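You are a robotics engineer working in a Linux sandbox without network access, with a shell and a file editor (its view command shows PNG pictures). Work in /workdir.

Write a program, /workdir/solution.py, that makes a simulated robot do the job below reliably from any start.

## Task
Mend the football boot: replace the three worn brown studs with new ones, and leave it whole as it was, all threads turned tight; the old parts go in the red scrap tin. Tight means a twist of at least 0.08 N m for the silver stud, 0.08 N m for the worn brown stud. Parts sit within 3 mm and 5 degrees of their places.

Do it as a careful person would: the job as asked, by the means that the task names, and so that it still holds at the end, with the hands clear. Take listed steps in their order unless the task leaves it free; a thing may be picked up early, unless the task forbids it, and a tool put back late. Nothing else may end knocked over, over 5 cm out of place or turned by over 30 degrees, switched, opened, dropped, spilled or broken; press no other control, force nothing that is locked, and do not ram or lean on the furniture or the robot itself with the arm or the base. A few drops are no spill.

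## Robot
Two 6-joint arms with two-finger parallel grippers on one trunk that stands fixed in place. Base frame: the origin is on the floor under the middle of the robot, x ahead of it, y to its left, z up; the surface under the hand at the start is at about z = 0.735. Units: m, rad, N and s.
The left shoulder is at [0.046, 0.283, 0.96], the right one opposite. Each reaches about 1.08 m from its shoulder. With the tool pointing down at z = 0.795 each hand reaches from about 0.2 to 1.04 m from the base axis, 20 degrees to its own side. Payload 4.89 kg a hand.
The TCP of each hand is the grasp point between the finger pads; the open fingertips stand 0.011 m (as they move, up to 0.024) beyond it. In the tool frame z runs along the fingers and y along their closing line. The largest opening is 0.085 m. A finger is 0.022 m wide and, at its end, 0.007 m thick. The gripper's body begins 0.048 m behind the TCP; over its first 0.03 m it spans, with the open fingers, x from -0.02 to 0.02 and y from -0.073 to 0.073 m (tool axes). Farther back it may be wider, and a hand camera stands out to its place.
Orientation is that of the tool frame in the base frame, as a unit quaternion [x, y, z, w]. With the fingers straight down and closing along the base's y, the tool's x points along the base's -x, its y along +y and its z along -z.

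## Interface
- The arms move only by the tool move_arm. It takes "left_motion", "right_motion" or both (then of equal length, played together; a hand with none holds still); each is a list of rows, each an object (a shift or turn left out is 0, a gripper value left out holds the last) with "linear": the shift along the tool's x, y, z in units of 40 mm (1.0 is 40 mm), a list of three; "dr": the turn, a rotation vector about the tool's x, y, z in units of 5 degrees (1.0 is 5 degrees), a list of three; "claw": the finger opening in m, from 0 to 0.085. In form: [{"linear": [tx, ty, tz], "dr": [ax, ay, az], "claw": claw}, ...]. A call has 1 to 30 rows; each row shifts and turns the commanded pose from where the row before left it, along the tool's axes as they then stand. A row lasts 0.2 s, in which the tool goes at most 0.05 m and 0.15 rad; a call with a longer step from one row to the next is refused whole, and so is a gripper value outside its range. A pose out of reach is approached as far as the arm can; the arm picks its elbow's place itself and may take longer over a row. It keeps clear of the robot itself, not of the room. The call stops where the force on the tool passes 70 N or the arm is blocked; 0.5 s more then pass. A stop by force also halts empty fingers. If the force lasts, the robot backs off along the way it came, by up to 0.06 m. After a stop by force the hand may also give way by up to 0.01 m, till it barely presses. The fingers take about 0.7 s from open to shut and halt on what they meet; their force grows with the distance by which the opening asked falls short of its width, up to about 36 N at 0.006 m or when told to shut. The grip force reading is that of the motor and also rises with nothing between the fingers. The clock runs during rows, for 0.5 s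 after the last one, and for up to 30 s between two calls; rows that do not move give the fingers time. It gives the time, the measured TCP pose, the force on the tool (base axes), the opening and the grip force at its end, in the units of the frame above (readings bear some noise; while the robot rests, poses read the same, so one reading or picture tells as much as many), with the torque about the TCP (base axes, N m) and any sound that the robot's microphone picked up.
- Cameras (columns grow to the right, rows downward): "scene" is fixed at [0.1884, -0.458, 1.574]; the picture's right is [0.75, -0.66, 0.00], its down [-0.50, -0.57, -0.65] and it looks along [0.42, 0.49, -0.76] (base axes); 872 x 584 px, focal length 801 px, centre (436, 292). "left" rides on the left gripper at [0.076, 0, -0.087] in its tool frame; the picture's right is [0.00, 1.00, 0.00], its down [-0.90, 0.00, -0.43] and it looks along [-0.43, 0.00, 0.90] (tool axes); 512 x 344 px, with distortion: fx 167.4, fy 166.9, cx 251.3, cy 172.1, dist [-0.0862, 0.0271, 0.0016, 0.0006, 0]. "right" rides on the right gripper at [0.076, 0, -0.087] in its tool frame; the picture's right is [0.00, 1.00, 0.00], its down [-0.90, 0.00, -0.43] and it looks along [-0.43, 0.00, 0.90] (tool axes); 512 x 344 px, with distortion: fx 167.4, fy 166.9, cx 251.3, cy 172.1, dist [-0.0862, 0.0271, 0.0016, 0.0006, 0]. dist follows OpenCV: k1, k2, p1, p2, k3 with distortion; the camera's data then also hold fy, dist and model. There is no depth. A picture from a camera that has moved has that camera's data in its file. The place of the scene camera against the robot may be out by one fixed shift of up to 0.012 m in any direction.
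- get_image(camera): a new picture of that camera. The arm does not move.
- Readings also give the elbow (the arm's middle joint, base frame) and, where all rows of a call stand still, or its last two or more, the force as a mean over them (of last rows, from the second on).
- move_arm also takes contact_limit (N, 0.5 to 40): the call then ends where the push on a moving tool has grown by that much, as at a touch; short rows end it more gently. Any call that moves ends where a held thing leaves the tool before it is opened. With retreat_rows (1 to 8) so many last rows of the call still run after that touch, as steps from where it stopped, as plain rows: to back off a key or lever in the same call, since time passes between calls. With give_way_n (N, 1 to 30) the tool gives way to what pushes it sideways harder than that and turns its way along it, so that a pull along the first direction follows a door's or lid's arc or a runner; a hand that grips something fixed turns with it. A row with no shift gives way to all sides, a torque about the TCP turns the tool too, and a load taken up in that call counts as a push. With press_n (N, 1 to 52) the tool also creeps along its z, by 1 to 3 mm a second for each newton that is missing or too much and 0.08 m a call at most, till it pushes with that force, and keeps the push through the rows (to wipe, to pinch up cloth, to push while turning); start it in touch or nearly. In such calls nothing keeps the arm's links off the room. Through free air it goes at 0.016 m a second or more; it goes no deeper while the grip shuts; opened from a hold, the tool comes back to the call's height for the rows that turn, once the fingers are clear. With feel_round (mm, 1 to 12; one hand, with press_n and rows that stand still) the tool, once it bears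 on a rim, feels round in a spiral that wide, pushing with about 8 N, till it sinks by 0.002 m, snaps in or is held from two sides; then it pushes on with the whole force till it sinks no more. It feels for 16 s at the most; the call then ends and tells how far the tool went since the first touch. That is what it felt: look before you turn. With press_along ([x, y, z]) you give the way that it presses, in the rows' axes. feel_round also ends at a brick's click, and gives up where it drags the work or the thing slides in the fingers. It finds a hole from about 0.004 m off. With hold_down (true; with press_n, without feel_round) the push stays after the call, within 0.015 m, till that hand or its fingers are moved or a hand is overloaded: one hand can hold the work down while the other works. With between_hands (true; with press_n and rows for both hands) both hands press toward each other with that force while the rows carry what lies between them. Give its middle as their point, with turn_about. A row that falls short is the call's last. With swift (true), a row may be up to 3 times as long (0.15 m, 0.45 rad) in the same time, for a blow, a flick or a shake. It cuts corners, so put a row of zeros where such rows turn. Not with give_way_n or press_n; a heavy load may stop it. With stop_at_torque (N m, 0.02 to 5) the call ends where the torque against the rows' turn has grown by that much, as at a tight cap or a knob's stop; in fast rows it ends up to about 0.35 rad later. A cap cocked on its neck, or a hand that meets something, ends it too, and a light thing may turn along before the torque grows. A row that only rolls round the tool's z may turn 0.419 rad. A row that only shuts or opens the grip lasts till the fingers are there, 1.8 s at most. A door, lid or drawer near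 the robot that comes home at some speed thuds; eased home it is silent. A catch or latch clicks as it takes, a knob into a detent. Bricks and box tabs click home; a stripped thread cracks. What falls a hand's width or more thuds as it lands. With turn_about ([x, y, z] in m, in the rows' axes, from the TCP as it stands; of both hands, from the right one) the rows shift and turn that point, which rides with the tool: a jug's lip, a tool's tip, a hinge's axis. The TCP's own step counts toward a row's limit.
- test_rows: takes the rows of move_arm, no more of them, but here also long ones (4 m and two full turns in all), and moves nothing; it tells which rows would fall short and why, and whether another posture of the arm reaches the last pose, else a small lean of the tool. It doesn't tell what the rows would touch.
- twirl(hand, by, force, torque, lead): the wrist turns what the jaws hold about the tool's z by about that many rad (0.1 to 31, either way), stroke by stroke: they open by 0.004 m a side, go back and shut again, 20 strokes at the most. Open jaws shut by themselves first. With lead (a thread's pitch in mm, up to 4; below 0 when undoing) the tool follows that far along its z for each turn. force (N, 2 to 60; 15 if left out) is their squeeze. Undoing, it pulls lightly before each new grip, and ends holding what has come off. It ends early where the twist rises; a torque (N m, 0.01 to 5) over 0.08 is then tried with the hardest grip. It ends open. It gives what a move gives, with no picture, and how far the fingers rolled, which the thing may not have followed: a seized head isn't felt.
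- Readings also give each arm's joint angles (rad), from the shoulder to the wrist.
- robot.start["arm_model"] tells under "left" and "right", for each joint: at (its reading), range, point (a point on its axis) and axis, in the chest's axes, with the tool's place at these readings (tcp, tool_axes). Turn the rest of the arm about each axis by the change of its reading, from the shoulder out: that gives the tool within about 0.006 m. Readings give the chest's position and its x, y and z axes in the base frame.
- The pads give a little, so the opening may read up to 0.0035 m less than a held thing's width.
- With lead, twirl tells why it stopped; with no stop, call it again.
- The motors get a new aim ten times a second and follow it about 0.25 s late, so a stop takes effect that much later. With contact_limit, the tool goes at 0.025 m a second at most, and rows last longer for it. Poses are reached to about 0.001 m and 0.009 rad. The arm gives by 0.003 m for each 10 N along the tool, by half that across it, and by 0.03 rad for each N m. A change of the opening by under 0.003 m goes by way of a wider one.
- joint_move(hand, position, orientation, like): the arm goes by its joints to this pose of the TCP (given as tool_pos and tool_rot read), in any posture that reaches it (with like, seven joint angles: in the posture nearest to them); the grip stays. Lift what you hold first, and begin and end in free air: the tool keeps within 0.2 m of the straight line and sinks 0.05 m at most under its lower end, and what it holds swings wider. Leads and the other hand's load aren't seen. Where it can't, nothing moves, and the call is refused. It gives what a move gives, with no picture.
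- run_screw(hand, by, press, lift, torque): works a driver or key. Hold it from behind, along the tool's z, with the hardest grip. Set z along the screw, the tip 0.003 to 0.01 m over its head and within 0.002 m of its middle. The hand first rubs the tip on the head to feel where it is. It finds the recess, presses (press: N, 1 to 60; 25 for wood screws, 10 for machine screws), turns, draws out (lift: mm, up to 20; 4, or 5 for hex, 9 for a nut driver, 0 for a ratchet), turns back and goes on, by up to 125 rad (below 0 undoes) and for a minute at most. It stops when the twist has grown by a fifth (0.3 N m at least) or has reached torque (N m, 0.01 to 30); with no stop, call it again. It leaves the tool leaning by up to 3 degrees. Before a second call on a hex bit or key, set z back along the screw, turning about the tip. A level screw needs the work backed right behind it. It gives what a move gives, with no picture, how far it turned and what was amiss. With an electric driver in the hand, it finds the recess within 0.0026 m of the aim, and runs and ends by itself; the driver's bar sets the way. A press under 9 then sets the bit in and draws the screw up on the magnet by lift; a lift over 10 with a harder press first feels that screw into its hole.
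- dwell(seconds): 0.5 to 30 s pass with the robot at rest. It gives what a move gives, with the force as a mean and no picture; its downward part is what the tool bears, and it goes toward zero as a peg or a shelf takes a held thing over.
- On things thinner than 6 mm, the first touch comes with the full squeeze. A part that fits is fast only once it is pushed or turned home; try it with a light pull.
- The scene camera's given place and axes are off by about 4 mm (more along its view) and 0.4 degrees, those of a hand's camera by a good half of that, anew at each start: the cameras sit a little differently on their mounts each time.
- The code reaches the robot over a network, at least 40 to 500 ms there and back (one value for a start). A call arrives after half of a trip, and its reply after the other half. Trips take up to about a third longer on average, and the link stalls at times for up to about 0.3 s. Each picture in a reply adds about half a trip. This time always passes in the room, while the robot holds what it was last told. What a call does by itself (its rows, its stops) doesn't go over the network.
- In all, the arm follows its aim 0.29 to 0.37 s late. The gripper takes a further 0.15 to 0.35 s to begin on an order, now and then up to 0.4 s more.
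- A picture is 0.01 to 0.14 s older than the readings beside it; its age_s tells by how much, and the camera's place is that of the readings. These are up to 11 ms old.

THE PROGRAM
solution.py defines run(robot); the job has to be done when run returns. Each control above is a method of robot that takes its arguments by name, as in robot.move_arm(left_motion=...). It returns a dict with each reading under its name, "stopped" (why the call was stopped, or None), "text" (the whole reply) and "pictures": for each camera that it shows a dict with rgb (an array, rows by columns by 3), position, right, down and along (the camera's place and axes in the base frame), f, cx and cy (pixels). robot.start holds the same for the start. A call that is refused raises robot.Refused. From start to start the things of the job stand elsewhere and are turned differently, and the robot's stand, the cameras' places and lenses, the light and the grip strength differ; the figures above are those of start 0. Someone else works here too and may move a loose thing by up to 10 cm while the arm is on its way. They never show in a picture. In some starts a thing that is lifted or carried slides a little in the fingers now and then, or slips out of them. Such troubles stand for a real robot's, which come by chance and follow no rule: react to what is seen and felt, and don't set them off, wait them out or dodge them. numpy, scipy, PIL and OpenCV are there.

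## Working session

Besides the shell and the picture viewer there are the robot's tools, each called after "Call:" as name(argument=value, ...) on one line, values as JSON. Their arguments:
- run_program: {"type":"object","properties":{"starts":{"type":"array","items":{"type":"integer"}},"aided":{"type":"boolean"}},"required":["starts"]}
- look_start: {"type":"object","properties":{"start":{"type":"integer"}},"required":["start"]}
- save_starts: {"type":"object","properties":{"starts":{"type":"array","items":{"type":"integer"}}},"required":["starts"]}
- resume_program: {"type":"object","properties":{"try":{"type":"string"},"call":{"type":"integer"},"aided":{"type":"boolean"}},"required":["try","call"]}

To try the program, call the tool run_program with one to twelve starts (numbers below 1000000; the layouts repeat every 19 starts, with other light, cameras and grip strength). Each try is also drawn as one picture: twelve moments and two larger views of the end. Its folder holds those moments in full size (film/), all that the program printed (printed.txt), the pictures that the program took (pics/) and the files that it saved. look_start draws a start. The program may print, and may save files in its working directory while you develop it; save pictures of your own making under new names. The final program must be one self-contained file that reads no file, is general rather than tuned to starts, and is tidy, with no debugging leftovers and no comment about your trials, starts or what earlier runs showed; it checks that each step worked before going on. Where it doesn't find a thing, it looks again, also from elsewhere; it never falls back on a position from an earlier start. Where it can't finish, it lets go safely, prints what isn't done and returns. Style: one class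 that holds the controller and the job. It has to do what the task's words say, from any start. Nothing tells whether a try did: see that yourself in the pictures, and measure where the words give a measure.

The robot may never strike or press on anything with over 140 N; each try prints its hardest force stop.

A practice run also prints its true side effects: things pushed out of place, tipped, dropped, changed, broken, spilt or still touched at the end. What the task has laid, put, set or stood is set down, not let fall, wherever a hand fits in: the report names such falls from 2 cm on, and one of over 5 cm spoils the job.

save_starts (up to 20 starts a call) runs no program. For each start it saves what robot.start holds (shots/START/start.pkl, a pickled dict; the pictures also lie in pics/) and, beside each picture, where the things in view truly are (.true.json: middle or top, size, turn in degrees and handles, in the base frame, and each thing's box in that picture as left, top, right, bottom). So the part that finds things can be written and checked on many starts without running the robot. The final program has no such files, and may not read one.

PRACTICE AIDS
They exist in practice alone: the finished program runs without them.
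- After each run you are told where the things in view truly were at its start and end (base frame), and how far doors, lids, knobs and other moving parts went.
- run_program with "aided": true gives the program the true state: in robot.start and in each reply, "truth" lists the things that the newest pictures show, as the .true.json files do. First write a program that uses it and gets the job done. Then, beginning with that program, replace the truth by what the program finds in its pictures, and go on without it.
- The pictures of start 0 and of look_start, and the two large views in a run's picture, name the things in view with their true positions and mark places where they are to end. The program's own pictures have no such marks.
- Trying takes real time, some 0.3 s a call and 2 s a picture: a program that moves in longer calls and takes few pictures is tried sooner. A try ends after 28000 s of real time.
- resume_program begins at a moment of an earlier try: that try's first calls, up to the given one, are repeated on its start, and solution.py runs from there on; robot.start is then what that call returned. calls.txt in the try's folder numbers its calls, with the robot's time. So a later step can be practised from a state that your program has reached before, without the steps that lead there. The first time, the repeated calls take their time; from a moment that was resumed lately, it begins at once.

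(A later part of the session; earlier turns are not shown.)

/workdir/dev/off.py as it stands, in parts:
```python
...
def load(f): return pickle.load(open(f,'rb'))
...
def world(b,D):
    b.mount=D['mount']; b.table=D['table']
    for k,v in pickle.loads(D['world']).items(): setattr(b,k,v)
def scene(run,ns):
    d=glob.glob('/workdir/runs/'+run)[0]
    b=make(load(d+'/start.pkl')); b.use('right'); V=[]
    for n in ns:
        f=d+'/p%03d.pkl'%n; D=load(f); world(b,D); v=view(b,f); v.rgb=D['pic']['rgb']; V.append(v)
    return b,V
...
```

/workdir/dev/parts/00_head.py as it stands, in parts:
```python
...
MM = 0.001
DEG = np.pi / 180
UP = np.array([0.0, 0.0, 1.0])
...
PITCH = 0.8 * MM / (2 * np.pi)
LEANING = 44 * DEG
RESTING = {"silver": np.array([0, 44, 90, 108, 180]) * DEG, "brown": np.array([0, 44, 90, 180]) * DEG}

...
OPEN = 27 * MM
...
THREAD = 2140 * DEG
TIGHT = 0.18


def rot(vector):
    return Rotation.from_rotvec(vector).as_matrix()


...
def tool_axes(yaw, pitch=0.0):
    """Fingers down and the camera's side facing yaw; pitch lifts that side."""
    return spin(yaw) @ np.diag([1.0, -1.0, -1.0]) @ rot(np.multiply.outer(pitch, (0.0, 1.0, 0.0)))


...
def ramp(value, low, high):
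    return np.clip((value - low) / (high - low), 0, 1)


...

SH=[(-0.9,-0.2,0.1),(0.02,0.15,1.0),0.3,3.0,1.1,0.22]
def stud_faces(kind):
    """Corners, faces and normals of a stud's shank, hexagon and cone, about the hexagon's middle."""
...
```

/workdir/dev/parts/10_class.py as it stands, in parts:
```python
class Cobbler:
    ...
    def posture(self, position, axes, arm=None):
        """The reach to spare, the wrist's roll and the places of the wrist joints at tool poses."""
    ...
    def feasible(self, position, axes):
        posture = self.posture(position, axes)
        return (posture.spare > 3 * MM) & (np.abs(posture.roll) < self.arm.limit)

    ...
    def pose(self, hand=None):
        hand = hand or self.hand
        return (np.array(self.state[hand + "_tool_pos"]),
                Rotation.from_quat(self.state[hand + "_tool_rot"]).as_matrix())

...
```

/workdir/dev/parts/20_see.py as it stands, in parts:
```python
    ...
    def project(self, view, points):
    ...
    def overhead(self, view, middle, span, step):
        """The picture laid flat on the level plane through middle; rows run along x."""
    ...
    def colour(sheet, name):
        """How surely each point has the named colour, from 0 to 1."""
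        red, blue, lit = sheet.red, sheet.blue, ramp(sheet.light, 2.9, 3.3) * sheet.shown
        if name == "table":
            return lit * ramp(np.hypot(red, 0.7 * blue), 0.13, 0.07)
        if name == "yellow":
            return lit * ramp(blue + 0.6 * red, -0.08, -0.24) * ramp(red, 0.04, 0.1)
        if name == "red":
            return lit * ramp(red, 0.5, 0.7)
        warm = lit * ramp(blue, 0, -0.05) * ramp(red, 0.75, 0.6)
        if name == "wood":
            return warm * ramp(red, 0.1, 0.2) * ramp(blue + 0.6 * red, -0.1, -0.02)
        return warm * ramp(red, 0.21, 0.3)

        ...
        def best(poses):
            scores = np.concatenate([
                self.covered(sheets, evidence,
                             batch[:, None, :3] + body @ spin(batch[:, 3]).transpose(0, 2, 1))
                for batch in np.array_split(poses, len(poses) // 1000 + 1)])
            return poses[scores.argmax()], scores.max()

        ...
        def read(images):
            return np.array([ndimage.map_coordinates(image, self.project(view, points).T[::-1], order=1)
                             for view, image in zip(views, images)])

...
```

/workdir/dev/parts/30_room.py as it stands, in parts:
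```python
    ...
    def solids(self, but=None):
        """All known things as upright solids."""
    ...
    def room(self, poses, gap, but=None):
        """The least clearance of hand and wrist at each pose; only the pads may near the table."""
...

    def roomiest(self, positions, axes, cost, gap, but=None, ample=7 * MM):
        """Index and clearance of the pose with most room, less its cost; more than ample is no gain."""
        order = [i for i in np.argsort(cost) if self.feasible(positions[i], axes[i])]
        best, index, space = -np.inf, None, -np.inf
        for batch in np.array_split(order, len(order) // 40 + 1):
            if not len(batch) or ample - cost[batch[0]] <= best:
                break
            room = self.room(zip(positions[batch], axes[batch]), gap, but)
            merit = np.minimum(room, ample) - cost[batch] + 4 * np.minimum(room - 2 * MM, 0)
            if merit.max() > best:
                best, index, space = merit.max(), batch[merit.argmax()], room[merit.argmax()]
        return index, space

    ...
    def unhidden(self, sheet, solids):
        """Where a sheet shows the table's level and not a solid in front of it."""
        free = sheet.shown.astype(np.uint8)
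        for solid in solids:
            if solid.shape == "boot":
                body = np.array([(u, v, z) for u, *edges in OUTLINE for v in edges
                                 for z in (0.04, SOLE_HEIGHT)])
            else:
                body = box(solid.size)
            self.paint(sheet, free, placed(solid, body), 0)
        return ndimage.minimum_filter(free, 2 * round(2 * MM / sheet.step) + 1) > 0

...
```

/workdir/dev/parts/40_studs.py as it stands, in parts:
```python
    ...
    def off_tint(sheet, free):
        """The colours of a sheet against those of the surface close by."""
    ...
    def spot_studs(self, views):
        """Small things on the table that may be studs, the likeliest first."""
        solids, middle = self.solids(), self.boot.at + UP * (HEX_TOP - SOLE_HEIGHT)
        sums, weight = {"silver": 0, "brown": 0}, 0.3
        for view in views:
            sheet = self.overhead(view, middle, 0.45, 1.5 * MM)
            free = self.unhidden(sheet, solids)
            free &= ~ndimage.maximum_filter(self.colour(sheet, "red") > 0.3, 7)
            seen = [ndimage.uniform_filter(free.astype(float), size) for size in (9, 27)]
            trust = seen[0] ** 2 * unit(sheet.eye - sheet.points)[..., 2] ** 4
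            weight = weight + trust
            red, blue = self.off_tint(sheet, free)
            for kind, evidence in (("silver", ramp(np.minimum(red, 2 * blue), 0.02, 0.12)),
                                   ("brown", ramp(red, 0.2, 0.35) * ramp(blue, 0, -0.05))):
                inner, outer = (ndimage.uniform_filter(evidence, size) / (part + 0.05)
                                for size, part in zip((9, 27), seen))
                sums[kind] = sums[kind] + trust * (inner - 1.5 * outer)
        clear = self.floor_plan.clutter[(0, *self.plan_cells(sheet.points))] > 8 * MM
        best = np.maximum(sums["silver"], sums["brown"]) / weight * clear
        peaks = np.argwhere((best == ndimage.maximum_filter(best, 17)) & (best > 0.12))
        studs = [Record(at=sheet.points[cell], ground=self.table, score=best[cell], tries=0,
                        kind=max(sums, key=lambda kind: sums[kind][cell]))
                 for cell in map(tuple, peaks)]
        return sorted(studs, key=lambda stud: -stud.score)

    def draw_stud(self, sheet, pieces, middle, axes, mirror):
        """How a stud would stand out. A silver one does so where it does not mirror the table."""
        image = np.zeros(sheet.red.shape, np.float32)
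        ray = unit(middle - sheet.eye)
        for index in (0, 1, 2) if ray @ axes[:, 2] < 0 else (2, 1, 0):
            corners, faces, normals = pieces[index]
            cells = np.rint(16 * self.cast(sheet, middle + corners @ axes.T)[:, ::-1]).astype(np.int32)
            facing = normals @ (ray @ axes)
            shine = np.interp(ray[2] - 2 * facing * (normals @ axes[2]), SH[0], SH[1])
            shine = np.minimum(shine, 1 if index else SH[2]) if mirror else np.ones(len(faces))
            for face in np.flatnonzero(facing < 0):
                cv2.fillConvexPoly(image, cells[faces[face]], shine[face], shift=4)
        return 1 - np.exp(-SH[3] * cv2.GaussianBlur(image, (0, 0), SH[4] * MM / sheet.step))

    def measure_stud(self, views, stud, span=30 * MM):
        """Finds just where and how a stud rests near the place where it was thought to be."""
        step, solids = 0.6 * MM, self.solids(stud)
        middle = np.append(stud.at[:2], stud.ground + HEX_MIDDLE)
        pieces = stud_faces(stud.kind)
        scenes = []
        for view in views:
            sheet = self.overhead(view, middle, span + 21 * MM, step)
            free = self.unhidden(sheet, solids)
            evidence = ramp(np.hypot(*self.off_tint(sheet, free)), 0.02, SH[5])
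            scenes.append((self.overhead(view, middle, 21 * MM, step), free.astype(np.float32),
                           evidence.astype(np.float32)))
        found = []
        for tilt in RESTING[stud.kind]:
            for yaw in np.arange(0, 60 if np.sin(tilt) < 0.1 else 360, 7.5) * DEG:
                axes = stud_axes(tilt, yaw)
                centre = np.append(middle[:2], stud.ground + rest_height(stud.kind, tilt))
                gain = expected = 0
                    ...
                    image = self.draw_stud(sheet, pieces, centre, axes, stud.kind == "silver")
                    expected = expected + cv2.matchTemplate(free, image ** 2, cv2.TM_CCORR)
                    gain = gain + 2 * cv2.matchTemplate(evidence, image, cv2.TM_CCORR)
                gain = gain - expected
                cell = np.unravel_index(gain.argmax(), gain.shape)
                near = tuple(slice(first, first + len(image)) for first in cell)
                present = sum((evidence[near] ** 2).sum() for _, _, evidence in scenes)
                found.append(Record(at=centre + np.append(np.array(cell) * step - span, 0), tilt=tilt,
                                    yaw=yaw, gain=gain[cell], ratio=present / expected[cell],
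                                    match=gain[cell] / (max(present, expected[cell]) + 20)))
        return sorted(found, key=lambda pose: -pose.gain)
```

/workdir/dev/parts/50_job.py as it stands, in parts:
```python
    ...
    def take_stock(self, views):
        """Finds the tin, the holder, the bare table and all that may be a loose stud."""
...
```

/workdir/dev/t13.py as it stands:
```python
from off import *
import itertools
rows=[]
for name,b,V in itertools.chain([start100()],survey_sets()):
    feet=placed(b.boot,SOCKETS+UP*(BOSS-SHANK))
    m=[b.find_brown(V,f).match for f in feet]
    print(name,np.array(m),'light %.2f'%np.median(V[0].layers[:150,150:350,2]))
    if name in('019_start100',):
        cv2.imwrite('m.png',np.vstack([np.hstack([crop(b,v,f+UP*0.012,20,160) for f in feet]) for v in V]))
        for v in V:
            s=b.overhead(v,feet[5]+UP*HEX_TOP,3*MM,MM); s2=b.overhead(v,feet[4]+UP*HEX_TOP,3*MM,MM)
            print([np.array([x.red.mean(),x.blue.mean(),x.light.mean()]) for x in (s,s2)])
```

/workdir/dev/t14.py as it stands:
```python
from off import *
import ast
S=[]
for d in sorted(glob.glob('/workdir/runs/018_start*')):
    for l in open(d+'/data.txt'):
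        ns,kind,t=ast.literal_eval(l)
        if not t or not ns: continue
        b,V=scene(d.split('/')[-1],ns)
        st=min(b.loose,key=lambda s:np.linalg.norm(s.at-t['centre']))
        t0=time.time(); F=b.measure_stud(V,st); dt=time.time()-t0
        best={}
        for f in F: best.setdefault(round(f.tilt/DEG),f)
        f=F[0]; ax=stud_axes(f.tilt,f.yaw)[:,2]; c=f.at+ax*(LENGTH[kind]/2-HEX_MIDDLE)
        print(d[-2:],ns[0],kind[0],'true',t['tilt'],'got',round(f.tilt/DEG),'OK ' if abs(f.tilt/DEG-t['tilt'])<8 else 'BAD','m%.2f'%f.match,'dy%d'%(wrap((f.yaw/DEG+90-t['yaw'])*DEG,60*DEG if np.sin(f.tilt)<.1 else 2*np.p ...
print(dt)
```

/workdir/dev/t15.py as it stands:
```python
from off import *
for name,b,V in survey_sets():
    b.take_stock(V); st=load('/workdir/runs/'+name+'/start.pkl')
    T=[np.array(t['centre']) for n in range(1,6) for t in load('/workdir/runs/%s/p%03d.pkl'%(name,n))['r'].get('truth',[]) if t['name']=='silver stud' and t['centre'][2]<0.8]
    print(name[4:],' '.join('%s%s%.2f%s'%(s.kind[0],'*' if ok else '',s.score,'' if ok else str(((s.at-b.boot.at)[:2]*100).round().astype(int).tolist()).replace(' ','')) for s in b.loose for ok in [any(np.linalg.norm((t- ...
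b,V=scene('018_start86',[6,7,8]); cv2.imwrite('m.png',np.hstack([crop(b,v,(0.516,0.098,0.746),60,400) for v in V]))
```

```bash
cd /workdir/runs; for d in 018_start78 018_start84; do grep -B9 -A1 -E "grip<pick.*gap 0.0 " $d/log.txt | cut -c1-210; echo; done; cat 018_start85/printed.txt 018_start89/printed.txt | cut -c1-70 | grep -v "90 -> 90"
```

```text
   GRASP to t0 ('after 65', array([-2.    , -0.    , 21.1019]), 'room 36.0')
181 travel<approach<pick<cycle 3 [ 0.3925 -0.0878  0.9173] e [ 0.2 -2.   2.2] lean 34.5 q 2.78 gap 0.0 F [-0.4, -0.6, 0.5] Mz -0.03   
183 travel<approach<pick<cycle 4 [ 0.4274 -0.0167  0.9167] e [-0.6 -2.2  1.6] lean 24.9 q 2.35 gap 0.0269 F [0.0, 0.1, -0.9] Mz 0.0   
189 travel<approach<pick<cycle 9 [ 0.4279 -0.0161  0.7825] e [-0.1 -1.6  1.2] lean 24.8 q 2.35 gap 0.0269 F [0.3, 0.1, 0.1] Mz 0.0 [6]  
190 trim<lower<approach<pick 1 [ 0.4282 -0.014   0.7826] e [ 0.1 -1.2  1.3] lean 24.7 q 2.35 gap 0.0269 F [-0.7, 0.0, 0.3] Mz -0.01   
192 lower<approach<pick<cycle 4 [ 0.4281 -0.0139  0.7711] e [ 0.  -1.1  1. ] lean 24.8 q 2.35 gap 0.0269 F [-0.1, -0.8, -0.4] Mz 0.03 [2.5]  
194 lower<approach<pick<cycle 4 [ 0.4272 -0.0141  0.7612] e [-0.9 -1.3  0.9] lean 24.8 q 2.35 gap 0.0269 F [0.1, 0.6, 0.2] Mz 0.03 [2.5]  
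195 trim<pick<cycle 1 [ 0.4287 -0.0147  0.7614] e [-0.2 -1.5  0.9] lean 24.7 q 2.35 gap 0.0269 F [0.0, -0.5, -0.1] Mz 0.0 [2.5]  
196 trim<pick<cycle 1 [ 0.4284 -0.0145  0.7614] e [-0.  -1.5  0.9] lean 24.7 q 2.35 gap 0.0269 F [-0.6, 0.2, 0.3] Mz 0.02 [2.5]  
197 grip<pick<cycle 1 [ 0.4274 -0.0151  0.7613] e [-1.  -2.1  0.8] lean 24.7 q 2.35 gap 0.0 F [0.1, -0.8, 0.1] Mz 0.01   
199 grip<cycle 1 [ 0.4275 -0.0151  0.7613] e [-0.9 -2.1  0.8] lean 24.7 q 2.35 gap 0.0267 F [0.1, -0.4, -0.4] Mz 0.03   

   GRASP to t0 ('after 0', array([ 0. ,  0. , 19.5]), 'room 27.6')
297 travel<approach<pick<cycle 3 [ 0.488  -0.2374  0.9143] e [-0.7 -1.6 -0.8] lean 35.0 q 1.44 gap 0.0 F [-0.2, 0.0, -0.8] Mz 0.01   
299 travel<approach<pick<cycle 5 [ 0.4505 -0.1764  0.9152] e [-1.3 -2.4  0.1] lean 0.1 q 1.19 gap 0.0271 F [0.5, -0.5, 0.1] Mz 0.0   
305 travel<approach<pick<cycle 9 [ 0.4512 -0.1769  0.7843] e [-0.6 -2.9  0.5] lean 0.3 q 1.19 gap 0.0271 F [0.2, -0.3, -0.2] Mz 0.05 [6]  
306 trim<lower<approach<pick 1 [ 0.4514 -0.1737  0.7843] e [-1.  -2.6  0.5] lean 0.3 q 1.19 gap 0.0271 F [0.2, -0.2, 0.8] Mz 0.0   
307 lower<approach<pick<cycle 4 [ 0.4515 -0.1736  0.7733] e [-0.9 -2.5 -0. ] lean 0.3 q 1.19 gap 0.0271 F [-0.5, 0.3, 0.1] Mz 0.0 [2.5]  
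308 lower<approach<pick<cycle 4 [ 0.4514 -0.1728  0.7633] e [-1.  -1.7 -0.5] lean 0.3 q 1.19 gap 0.0271 F [0.8, 1.1, 0.2] Mz 0.05 [2.5]  
309 trim<pick<cycle 1 [ 0.4512 -0.1747  0.7642] e [-1.6 -2.4 -0.1] lean 0.3 q 1.19 gap 0.0271 F [0.7, 0.1, 0.3] Mz 0.05 [2.5]  
310 trim<pick<cycle 1 [ 0.4515 -0.1736  0.7634] e [-1.7 -1.8 -0.6] lean 0.3 q 1.19 gap 0.0271 F [0.3, -0.4, -0.3] Mz -0.01 [2.5]  
312 grip<pick<cycle 1 [ 0.4515 -0.1736  0.7633] e [-1.7 -1.8 -0.7] lean 0.3 q 1.19 gap 0.0 F [0.0, -0.9, 0.2] Mz 0.02   
313 grip<cycle 1 [ 0.4515 -0.1736  0.7634] e [-1.7 -1.8 -0.6] lean 0.3 q 1.19 gap 0.0268 F [-0.4, 0.2, 0.6] Mz 0.01   

drop silver 0.16 [([-36.0, 38.0], 0.743, 108)]
  put 0 -> 0
drop silver 0.06 [([17.0, 16.0], 0.743, 90)]
drop brown 0.06 [([-44.0, -16.0], 0.743, 90)]
drop brown 0.16 [([-60.0, -28.0], 0.743, 180)]
drop brown 0.06 [([1.0, -76.0], 0.742, 40)]
  put 0 -> 0
drop silver 0.16 [([-26.0, 20.0], 0.746, 180)]
drop brown 0.16 [([22.0, 17.0], 0.743, 180)]
drop brown 0.17 [([-44.0, -56.0], 0.743, 180)]
drop brown 0.07 [([24.0, 3.0], 0.742, 40)]
```

```bash
cd /workdir/dev; cat > t12.py <<'E'
from off import *
run='018_start81'
b,V=scene(run,range(1,6)); world(b,load('../runs/%s/p006.pkl'%run)); b.take_stock(V); b.aim=b.pose(); b.loose=[]
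for yaw in (9,189):
    out=[]
    for pitch in range(-50,66,10):
        A=tool_axes(yaw*DEG,pitch*DEG); p=np.array([0.548,-0.032,0.743])-A@np.array([0,0,19.5*MM]); P=b.posture(p,A)
        out.append('%d:%.2f/%d'%(pitch,P.roll,1000*b.room([(p,A)],OPEN)[0]))
    print(yaw,' '.join(out))
E
python3 t12.py
```

```text
9 -50:-3.00/-37 -40:-2.96/-38 -30:-2.93/-38 -20:-2.90/-28 -10:-2.87/-11 0:-2.84/5 10:-2.82/28 20:-2.81/37 30:-2.81/32 40:-2.82/13 50:-2.85/-23 60:-2.90/-66
189 -50:0.29/-23 -40:0.32/13 -30:0.33/32 -20:0.33/37 -10:0.32/40 0:0.30/34 10:0.27/15 20:0.25/-2 30:0.21/-17 40:0.18/-35 50:0.15/-37 60:0.11/-38
```

```bash
cd /workdir/dev; cp -r parts parts_v1; python3 - <<'E'
import re
def sub(f,a,b,n=1):
    s=open('parts/'+f).read(); assert s.count(a)>=1,(f,a); open('parts/'+f,'w').write(s.replace(a,b) if n==0 else s.replace(a,b,n))
sub('00_head.py','SH=[(-0.9,-0.2,0.1),(0.02,0.15,1.0),0.3,3.0,1.1,0.22]\n','')
sub('00_head.py','LEANING = 44 * DEG\n','')
sub('00_head.py','[0, 44, 90, 108, 180]','[0, 41, 90, 108, 180]')
sub('00_head.py','[0, 44, 90, 180]','[0, 41, 90, 180]')
sub('00_head.py','TIGHT = 0.18\n','''TIGHT = 0.18

WORN = 3
LIKELY = 0.25
SEARCH_RINGS = (0.16, 0.3, 0.1)
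''')
sub('20_see.py','ramp(sheet.light, 2.9, 3.3)','ramp(sheet.light, 2.6, 2.9)')
sub('30_room.py','''    def roomiest(self, positions, axes, cost, gap, but=None, ample=7 * MM):
        """Index and clearance of the pose with most room, less its cost; more than ample is no gain."""
        order = [i for i in np.argsort(cost) if self.feasible(positions[i], axes[i])]
''','''    def roomiest(self, stages, cost, but=None, ample=7 * MM):
        """Index and clearance of the choice with most room, less its cost; more than ample is no gain.

        Each stage holds a position and axes for every choice."""
        reached = np.all([self.feasible(*stage) for stage in stages], 0)
        order = [i for i in np.argsort(cost) if reached[i]]
''')
sub('30_room.py','''            room = self.room(zip(positions[batch], axes[batch]), gap, but)
''','''            room = np.min([self.room(zip(at[batch], axes[batch]), OPEN, but) for at, axes in stages], 0)
''')
sub('30_room.py','''"""Where a sheet shows the table's level and not a solid in front of it."""
        free = sheet.shown.astype(np.uint8)
''','''"""Where a sheet shows the bare table, or something on it that is as small as a stud."""
        other = (np.hypot(sheet.red, 0.7 * sheet.blue) > 0.1).astype(np.uint8)
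        disc = cv2.getStructuringElement(cv2.MORPH_ELLIPSE, (2 * round(15 * MM / sheet.step) + 1,) * 2)
        large = cv2.morphologyEx(other, cv2.MORPH_OPEN, disc)
        free = (sheet.shown & (large == 0) & (self.colour(sheet, "red") < 0.3)).astype(np.uint8)
''')
sub('30_room.py','2 * round(2 * MM / sheet.step) + 1) > 0','2 * round(2.5 * MM / sheet.step) + 1) > 0')
sub('40_studs.py','''            free &= ~ndimage.maximum_filter(self.colour(sheet, "red") > 0.3, 7)
''','')
sub('40_studs.py','score=best[cell], tries=0,','score=best[cell],')
sub('40_studs.py','''            shine = np.interp(ray[2] - 2 * facing * (normals @ axes[2]), SH[0], SH[1])
            shine = np.minimum(shine, 1 if index else SH[2]) if mirror else np.ones(len(faces))
''','''            shine = np.interp(ray[2] - 2 * facing * (normals @ axes[2]), (-0.9, -0.2, 0.1), (0.02, 0.15, 1))
            shine = np.minimum(shine, 1 if index else 0.3) if mirror else np.ones(len(faces))
''')
sub('40_studs.py','-SH[3] * cv2.GaussianBlur(image, (0, 0), SH[4] * MM','-3 * cv2.GaussianBlur(image, (0, 0), 1.1 * MM')
sub('40_studs.py','0.02, SH[5])','0.02, 0.22)')
sub('40_studs.py','''gain=gain[cell], ratio=present / expected[cell],''','gain=gain[cell],')
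E
python3 t15.py; python3 t14.py | awk '{print $1,$2,$3,$5,$7,$8,$9}' | sort -k7 | awk 'NR<8 || /BAD/'; python3 t13.py | head -12
```

```text
start38 s*0.48 s*0.43 s*0.37
start39 s*0.43 s*0.40 s*0.37
start41 s*0.43 s*0.39 s*0.37 s0.15[13,42]
start43 s*0.47 s*0.39 s*0.37 b0.18[-6,-22] s0.13[-2,36]
start50 s*0.48 s*0.46 s*0.26
start51 s*0.49 s*0.41 s*0.29 s0.13[13,42] s0.12[-2,36]
start54 s*0.44 s*0.43 s*0.32 s0.16[14,42]
start55 s*0.37 s*0.31 s*0.30
start39 s*0.43 s*0.38 s*0.37
start8 s*0.47 s*0.36 s*0.34
start57 s*0.46 s*0.44 s*0.41
start60 s*0.46 s*0.43 s*0.42 s0.15[-2,36] s0.14[14,42]
start61 s*0.44 s*0.44 s*0.40 s0.15[14,42]
start62 s*0.44 s*0.42 s*0.35 b0.19[-6,-22] s0.15[-37,15] s0.14[14,42]
start63 s*0.47 s*0.43 s*0.40 s0.13[14,42]
start64 s*0.52 s*0.48 s*0.47
start69 s*0.46 s*0.39 s*0.23
start70 s*0.47 s*0.42 s*0.34
start72 s*0.47 s*0.37 s*0.24 s0.13[14,43]
start73 s*0.40 s*0.36 s*0.28 s0.16[14,43]
start74 s*0.43 s*0.40 s*0.37
start78 s*0.34 s*0.32 s*0.29
start81 s*0.41 s*0.40 s*0.34 b0.18[-6,-22]
start84 s*0.43 s*0.38 s*0.36 s0.15[-2,36] s0.12[14,42]
start85 s*0.46 s*0.40 s*0.38 s0.14[14,42]
start86 s*0.51 s*0.43 s*0.41 s0.14[14,42]
start89 s*0.54 s*0.45 s*0.36 s0.15[-2,36]
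1.916450023651123      
86 6 s 0 0 OK m0.40
86 14 s 108 108 OK m0.57
85 10 s 108 108 OK m0.59
81 6 s 108 108 OK m0.63
86 22 s 90 90 OK m0.63
86 38 s 90 90 OK m0.63
84 53 b 101 41 BAD m0.94
019_start100 [0.   0.61 0.58 0.   0.   0.7 ] light 4.41
[array([ 0.45, -0.15,  3.62], dtype=float32), array([ 0.16, -0.07,  4.29], dtype=float32)]
[array([0.11, 0.01, 2.89], dtype=float32), array([0.17, 0.2 , 2.65], dtype=float32)]
[array([ 0.46, -0.17,  3.62], dtype=float32), array([ 0.19, -0.18,  4.13], dtype=float32)]
[array([ 0.48, -0.2 ,  3.05], dtype=float32), array([ 0.17, -0.15,  3.85], dtype=float32)]
[array([ 0.48, -0.18,  3.23], dtype=float32), array([0.13, 0.23, 4.81], dtype=float32)]
014_start38 [0.   0.81 0.64 0.   0.   0.85] light 4.55
014_start39 [0.   0.58 0.65 0.   0.   0.83] light 4.44
014_start41 [ 0.    0.58  0.58  0.   -0.58  0.86] light 4.73
014_start43 [ 0.    0.55  0.52  0.   -0.6   0.81] light 4.64
014_start50 [0.   0.56 0.52 0.   0.   0.86] light 4.79
014_start51 [0.   0.73 0.64 0.   0.   0.77] light 4.44
```

```bash
cd /workdir/dev; cat > t16.py <<'E'
from off import *
def show(b,V,at,span,step,solids):
    ims=[]
    for v in V:
        sheet=b.overhead(v,np.array(at),span,step); free=b.unhidden(sheet,solids)
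        e=ramp(np.hypot(*b.off_tint(sheet,free)),0.02,0.22)
        px=b.project(v,sheet.points).astype(np.float32); rgb=cv2.remap(v.rgb,px[...,0],px[...,1],cv2.INTER_LINEAR)[...,::-1]*1.6
        ims.append(cv2.resize(np.vstack([rgb,np.dstack([e*255,e*255,np.where(free,e*255,120)])]).clip(0,255).astype(np.uint8),(200,400)))
    return np.hstack(ims)
b,V=scene('018_start86',[6,7,8]); st=min(b.loose,key=lambda s:np.linalg.norm(s.at-(0.516,0.098,0.746)))
A=show(b,V,(0.516,0.098,0.7442),51*MM,0.6*MM,b.solids(st))
b,V=scene('017_start69',range(1,6)); world(b,load('../runs/017_start69/p006.pkl')); b.take_stock(V); st=b.loose[2]; b.loose=[]
B=show(b,V,st.at,51*MM,1.5*MM,b.solids())
cv2.imwrite('m.png',np.hstack([A,B]))
E
python3 t16.py
```

```text
(no output)
```

View /workdir/dev/m.png

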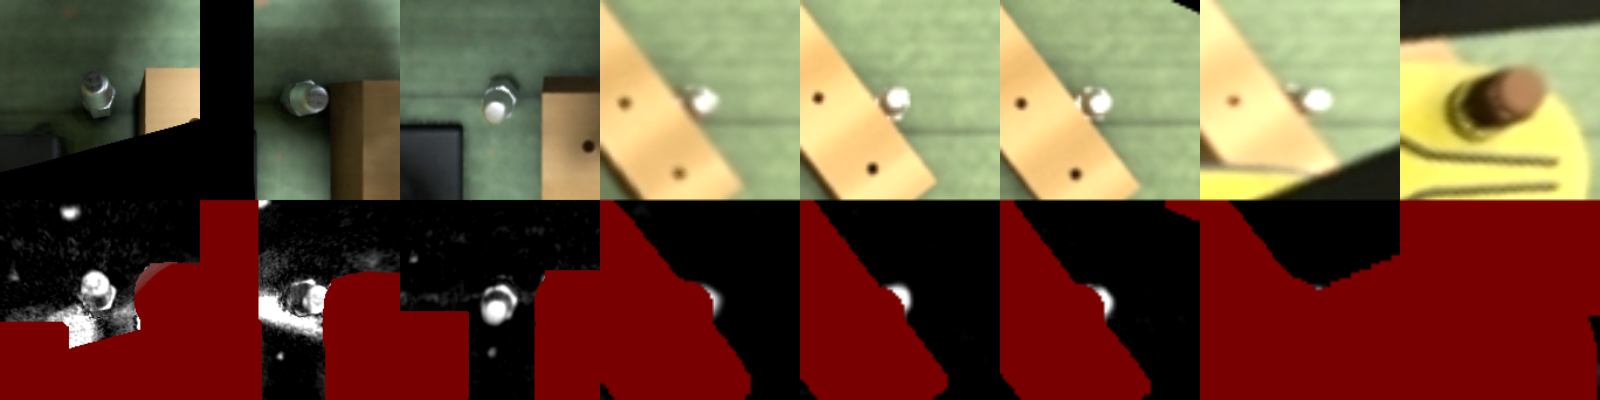

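```bash
cd /workdir/dev; cat > sub.py <<'E'
def sub(f,a,b,n=1):
    s=open('/workdir/dev/parts/'+f).read(); assert s.count(a)>=1,(f,a); open('/workdir/dev/parts/'+f,'w').write(s.replace(a,b) if n==0 else s.replace(a,b,n))
E
python3 - <<'E'
from sub import *
sub('30_room.py','''        other = (np.hypot(sheet.red, 0.7 * sheet.blue) > 0.1).astype(np.uint8)
        disc = cv2.getStructuringElement(cv2.MORPH_ELLIPSE, (2 * round(15 * MM / sheet.step) + 1,) * 2)
        large = cv2.morphologyEx(other, cv2.MORPH_OPEN, disc)
        free = (sheet.shown & (large == 0) & (self.colour(sheet, "red") < 0.3)).astype(np.uint8)
''','''        free = (sheet.shown & (self.colour(sheet, "red") < 0.3)).astype(np.uint8)
''')
sub('30_room.py','''        return ndimage.minimum_filter(free,''','''        disc = cv2.getStructuringElement(cv2.MORPH_ELLIPSE, (2 * round(15 * MM / sheet.step) + 1,) * 2)
        free -= cv2.morphologyEx(free * (np.hypot(sheet.red, 0.7 * sheet.blue) > 0.1), cv2.MORPH_OPEN, disc)
        return ndimage.minimum_filter(free,''')
E
cat > t17.py <<'E'
from off import *
for run,ns,at in (('018_start86',[6,7],(0.516,0.098,0.735)),('018_start81',[6,7],(0.49,0.085,0.735)),('018_start84',[6,7],None),('018_start78',[10,11],None),('018_start89',[6,7],None)):
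  b,V=scene(run,ns); at=at or b.loose[0].at*(1,1,0)+UP*0.735
  for v in V:
    s=b.overhead(v,np.array(at),60*MM,MM); f=b.unhidden(s,b.solids())
    print(run[4:],b.table_tint['right'],' '.join('%.1f:(%.2f,%.2f|%.2f)'%(lo,np.median(s.red[m]),np.median(s.blue[m]),np.std(s.blue[m])) for lo in np.arange(2.2,4.7,0.3) for m in [f&(s.light>lo)&(s.light<lo+0.3)] if m.sum()>30))
E
python3 t17.py
```

```text
start86 [-0.19 -0.19] 2.8:(-0.01,-0.32|0.09) 3.1:(0.01,-0.21|0.09) 3.4:(0.00,-0.13|0.03) 3.7:(0.01,-0.10|0.03) 4.0:(0.01,-0.03|0.02) 4.3:(0.00,-0.02|0.01) 4.6:(0.00,-0.01|0.01)
start86 [-0.19 -0.19] 2.8:(0.00,-0.27|0.10) 3.1:(0.01,-0.16|0.11) 3.4:(0.02,-0.07|0.04) 3.7:(0.03,-0.05|0.02) 4.0:(0.01,-0.02|0.01) 4.3:(0.01,-0.01|0.01)
start81 [-0.22 -0.28] 3.1:(-0.05,-0.06|0.02) 3.4:(-0.03,-0.04|0.02) 3.7:(-0.01,-0.03|0.02) 4.0:(-0.01,-0.02|0.01) 4.3:(-0.00,-0.01|0.01) 4.6:(0.00,-0.01|0.01)
start81 [-0.22 -0.28] 3.4:(-0.01,-0.02|0.02) 3.7:(-0.01,-0.02|0.02) 4.0:(0.00,0.00|0.02) 4.3:(0.00,0.00|0.01) 4.6:(0.00,-0.01|0.01)
start84 [-0.16 -0.32] 4.0:(0.01,-0.02|0.02) 4.3:(0.01,-0.02|0.02) 4.6:(0.01,-0.00|0.01)
start84 [-0.16 -0.32] 2.8:(-0.01,-0.32|0.03) 3.1:(-0.00,-0.28|0.05) 3.4:(0.00,-0.16|0.05) 3.7:(0.00,-0.07|0.02) 4.0:(0.01,-0.03|0.02) 4.3:(0.01,-0.01|0.01) 4.6:(0.01,-0.00|0.01)
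start78 [-0.11 -0.34] 3.4:(0.01,-0.21|0.02) 3.7:(0.00,-0.13|0.06) 4.0:(0.00,-0.08|0.03) 4.3:(-0.00,-0.02|0.02) 4.6:(0.00,-0.00|0.01)
start78 [-0.11 -0.34] 3.4:(-0.00,-0.15|0.03) 3.7:(-0.01,-0.04|0.03) 4.0:(-0.00,-0.02|0.02) 4.3:(0.01,0.01|0.02) 4.6:(0.01,-0.01|0.01)
start89 [-0.25 -0.2 ] 3.7:(0.07,-0.02|0.03) 4.0:(0.02,0.03|0.02) 4.3:(0.01,-0.00|0.02) 4.6:(0.01,-0.00|0.01)
start89 [-0.25 -0.2 ] 3.7:(0.01,-0.09|0.02) 4.0:(0.01,-0.04|0.02) 4.3:(-0.00,-0.03|0.02) 4.6:(0.00,-0.02|0.02)
```

```bash
cd /workdir/dev; python3 - <<'E'
from sub import *
sub('40_studs.py','np.hypot(*self.off_tint(sheet, free))','np.hypot(*np.maximum(self.off_tint(sheet, free), 0))')
E
(python3 t15.py > o15.txt &) ; python3 t14.py > o14.txt; awk '{print $1,$2,$3,$5,$7,$8,$9}' o14.txt | sort -k7 | awk 'NR<7 || /BAD/'; grep -E "s true (90|108)" o14.txt | awk '{print $5,$(NF-1),$NF}' | tr '\n' ';'; sleep 45; awk '{print $1,$4,$5,$6}' o15.txt | tr '\n' ';'
```

```text
1.2366750240325928      
86 14 s 108 108 OK m0.53
85 10 s 108 108 OK m0.56
81 6 s 108 108 OK m0.60
86 10 s 108 108 OK m0.60
86 38 s 90 90 OK m0.61
86 18 s 90 108 BAD m0.77
86 34 s 90 108 BAD m0.78
84 49 b 180 90 BAD m0.92
85 47 b 180 90 BAD m0.92
89 43 b 180 90 BAD m0.92
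89 47 b 180 90 BAD m0.92
84 53 b 101 41 BAD m0.93
108 90:0.85 41:0.82;90 108:0.95 41:0.85;90 108:0.97 41:0.80;90 108:0.95 41:0.82;90 108:0.97 41:0.94;108 90:0.88 41:0.79;90 108:0.97 41:0.87;108 41:0.91 90:0.87;90 108:0.98 41:0.87;108 90:0.90 41:0.82;90 108:0.98 41:0.85;90 108:0.95 41:0.90;90 108:0.98 41:0.83;90 108:0.95 41:0.88;90 108:0.98 41:0.85;90 108:0.96 41:0.84;90 108:0.97 41:0.84;108 90:0.90 41:0.90;90 108:0.97 41:0.85;108 41:0.93 90:0.84;90 108:0.99 41:0.92;90 108:0.97 41:0.83;90 108:0.98 41:0.88;90 108:0.97 41:0.89;90 108:0.98 41:0.87;90 108:0.96 41:0.88;108 90:0.86 41:0.84;108 90:0.84 41:0.82;90 90:1.00 41:0.89;90 108:0.97 41:0.91;90 108:0.99 41:0.86;90 108:0.97 41:0.88;90 90:0.99 41:0.88;90 108:0.98 41:0.89;90 108:0.95 41:0.88;90 108:0.95 41:0.82;90 108:0.96 41:0.84;90 108:0.95 41:0.83;90 108:0.96 41:0.83;90 108:0.97 41:0.85;90 108:0.94 41:0.86;
```

```bash
cd /workdir/dev; sleep 20; awk '{print $1,$4,$5,$6}' o15.txt | tr '\n' ';'; grep "true 40" o14.txt; grep "^86 6" o14.txt
```

```text
84 29 s true 40 got 41 OK  m0.85 dy-133 [0.  1.7 0.2] 90:0.99 108:0.95
85 51 b true 40 got 41 OK  m0.93 dy-133 [-0.9  0.5  0.7] 90:0.99 0:0.96
89 51 b true 40 got 41 OK  m0.94 dy57 [-0.8  0.6  0.5] 90:0.99 0:0.96
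86 6 s true 0 got 0 OK  m0.69 dy-3 [-1.2  0.4  0.2] 41:0.66 108:0.60
```

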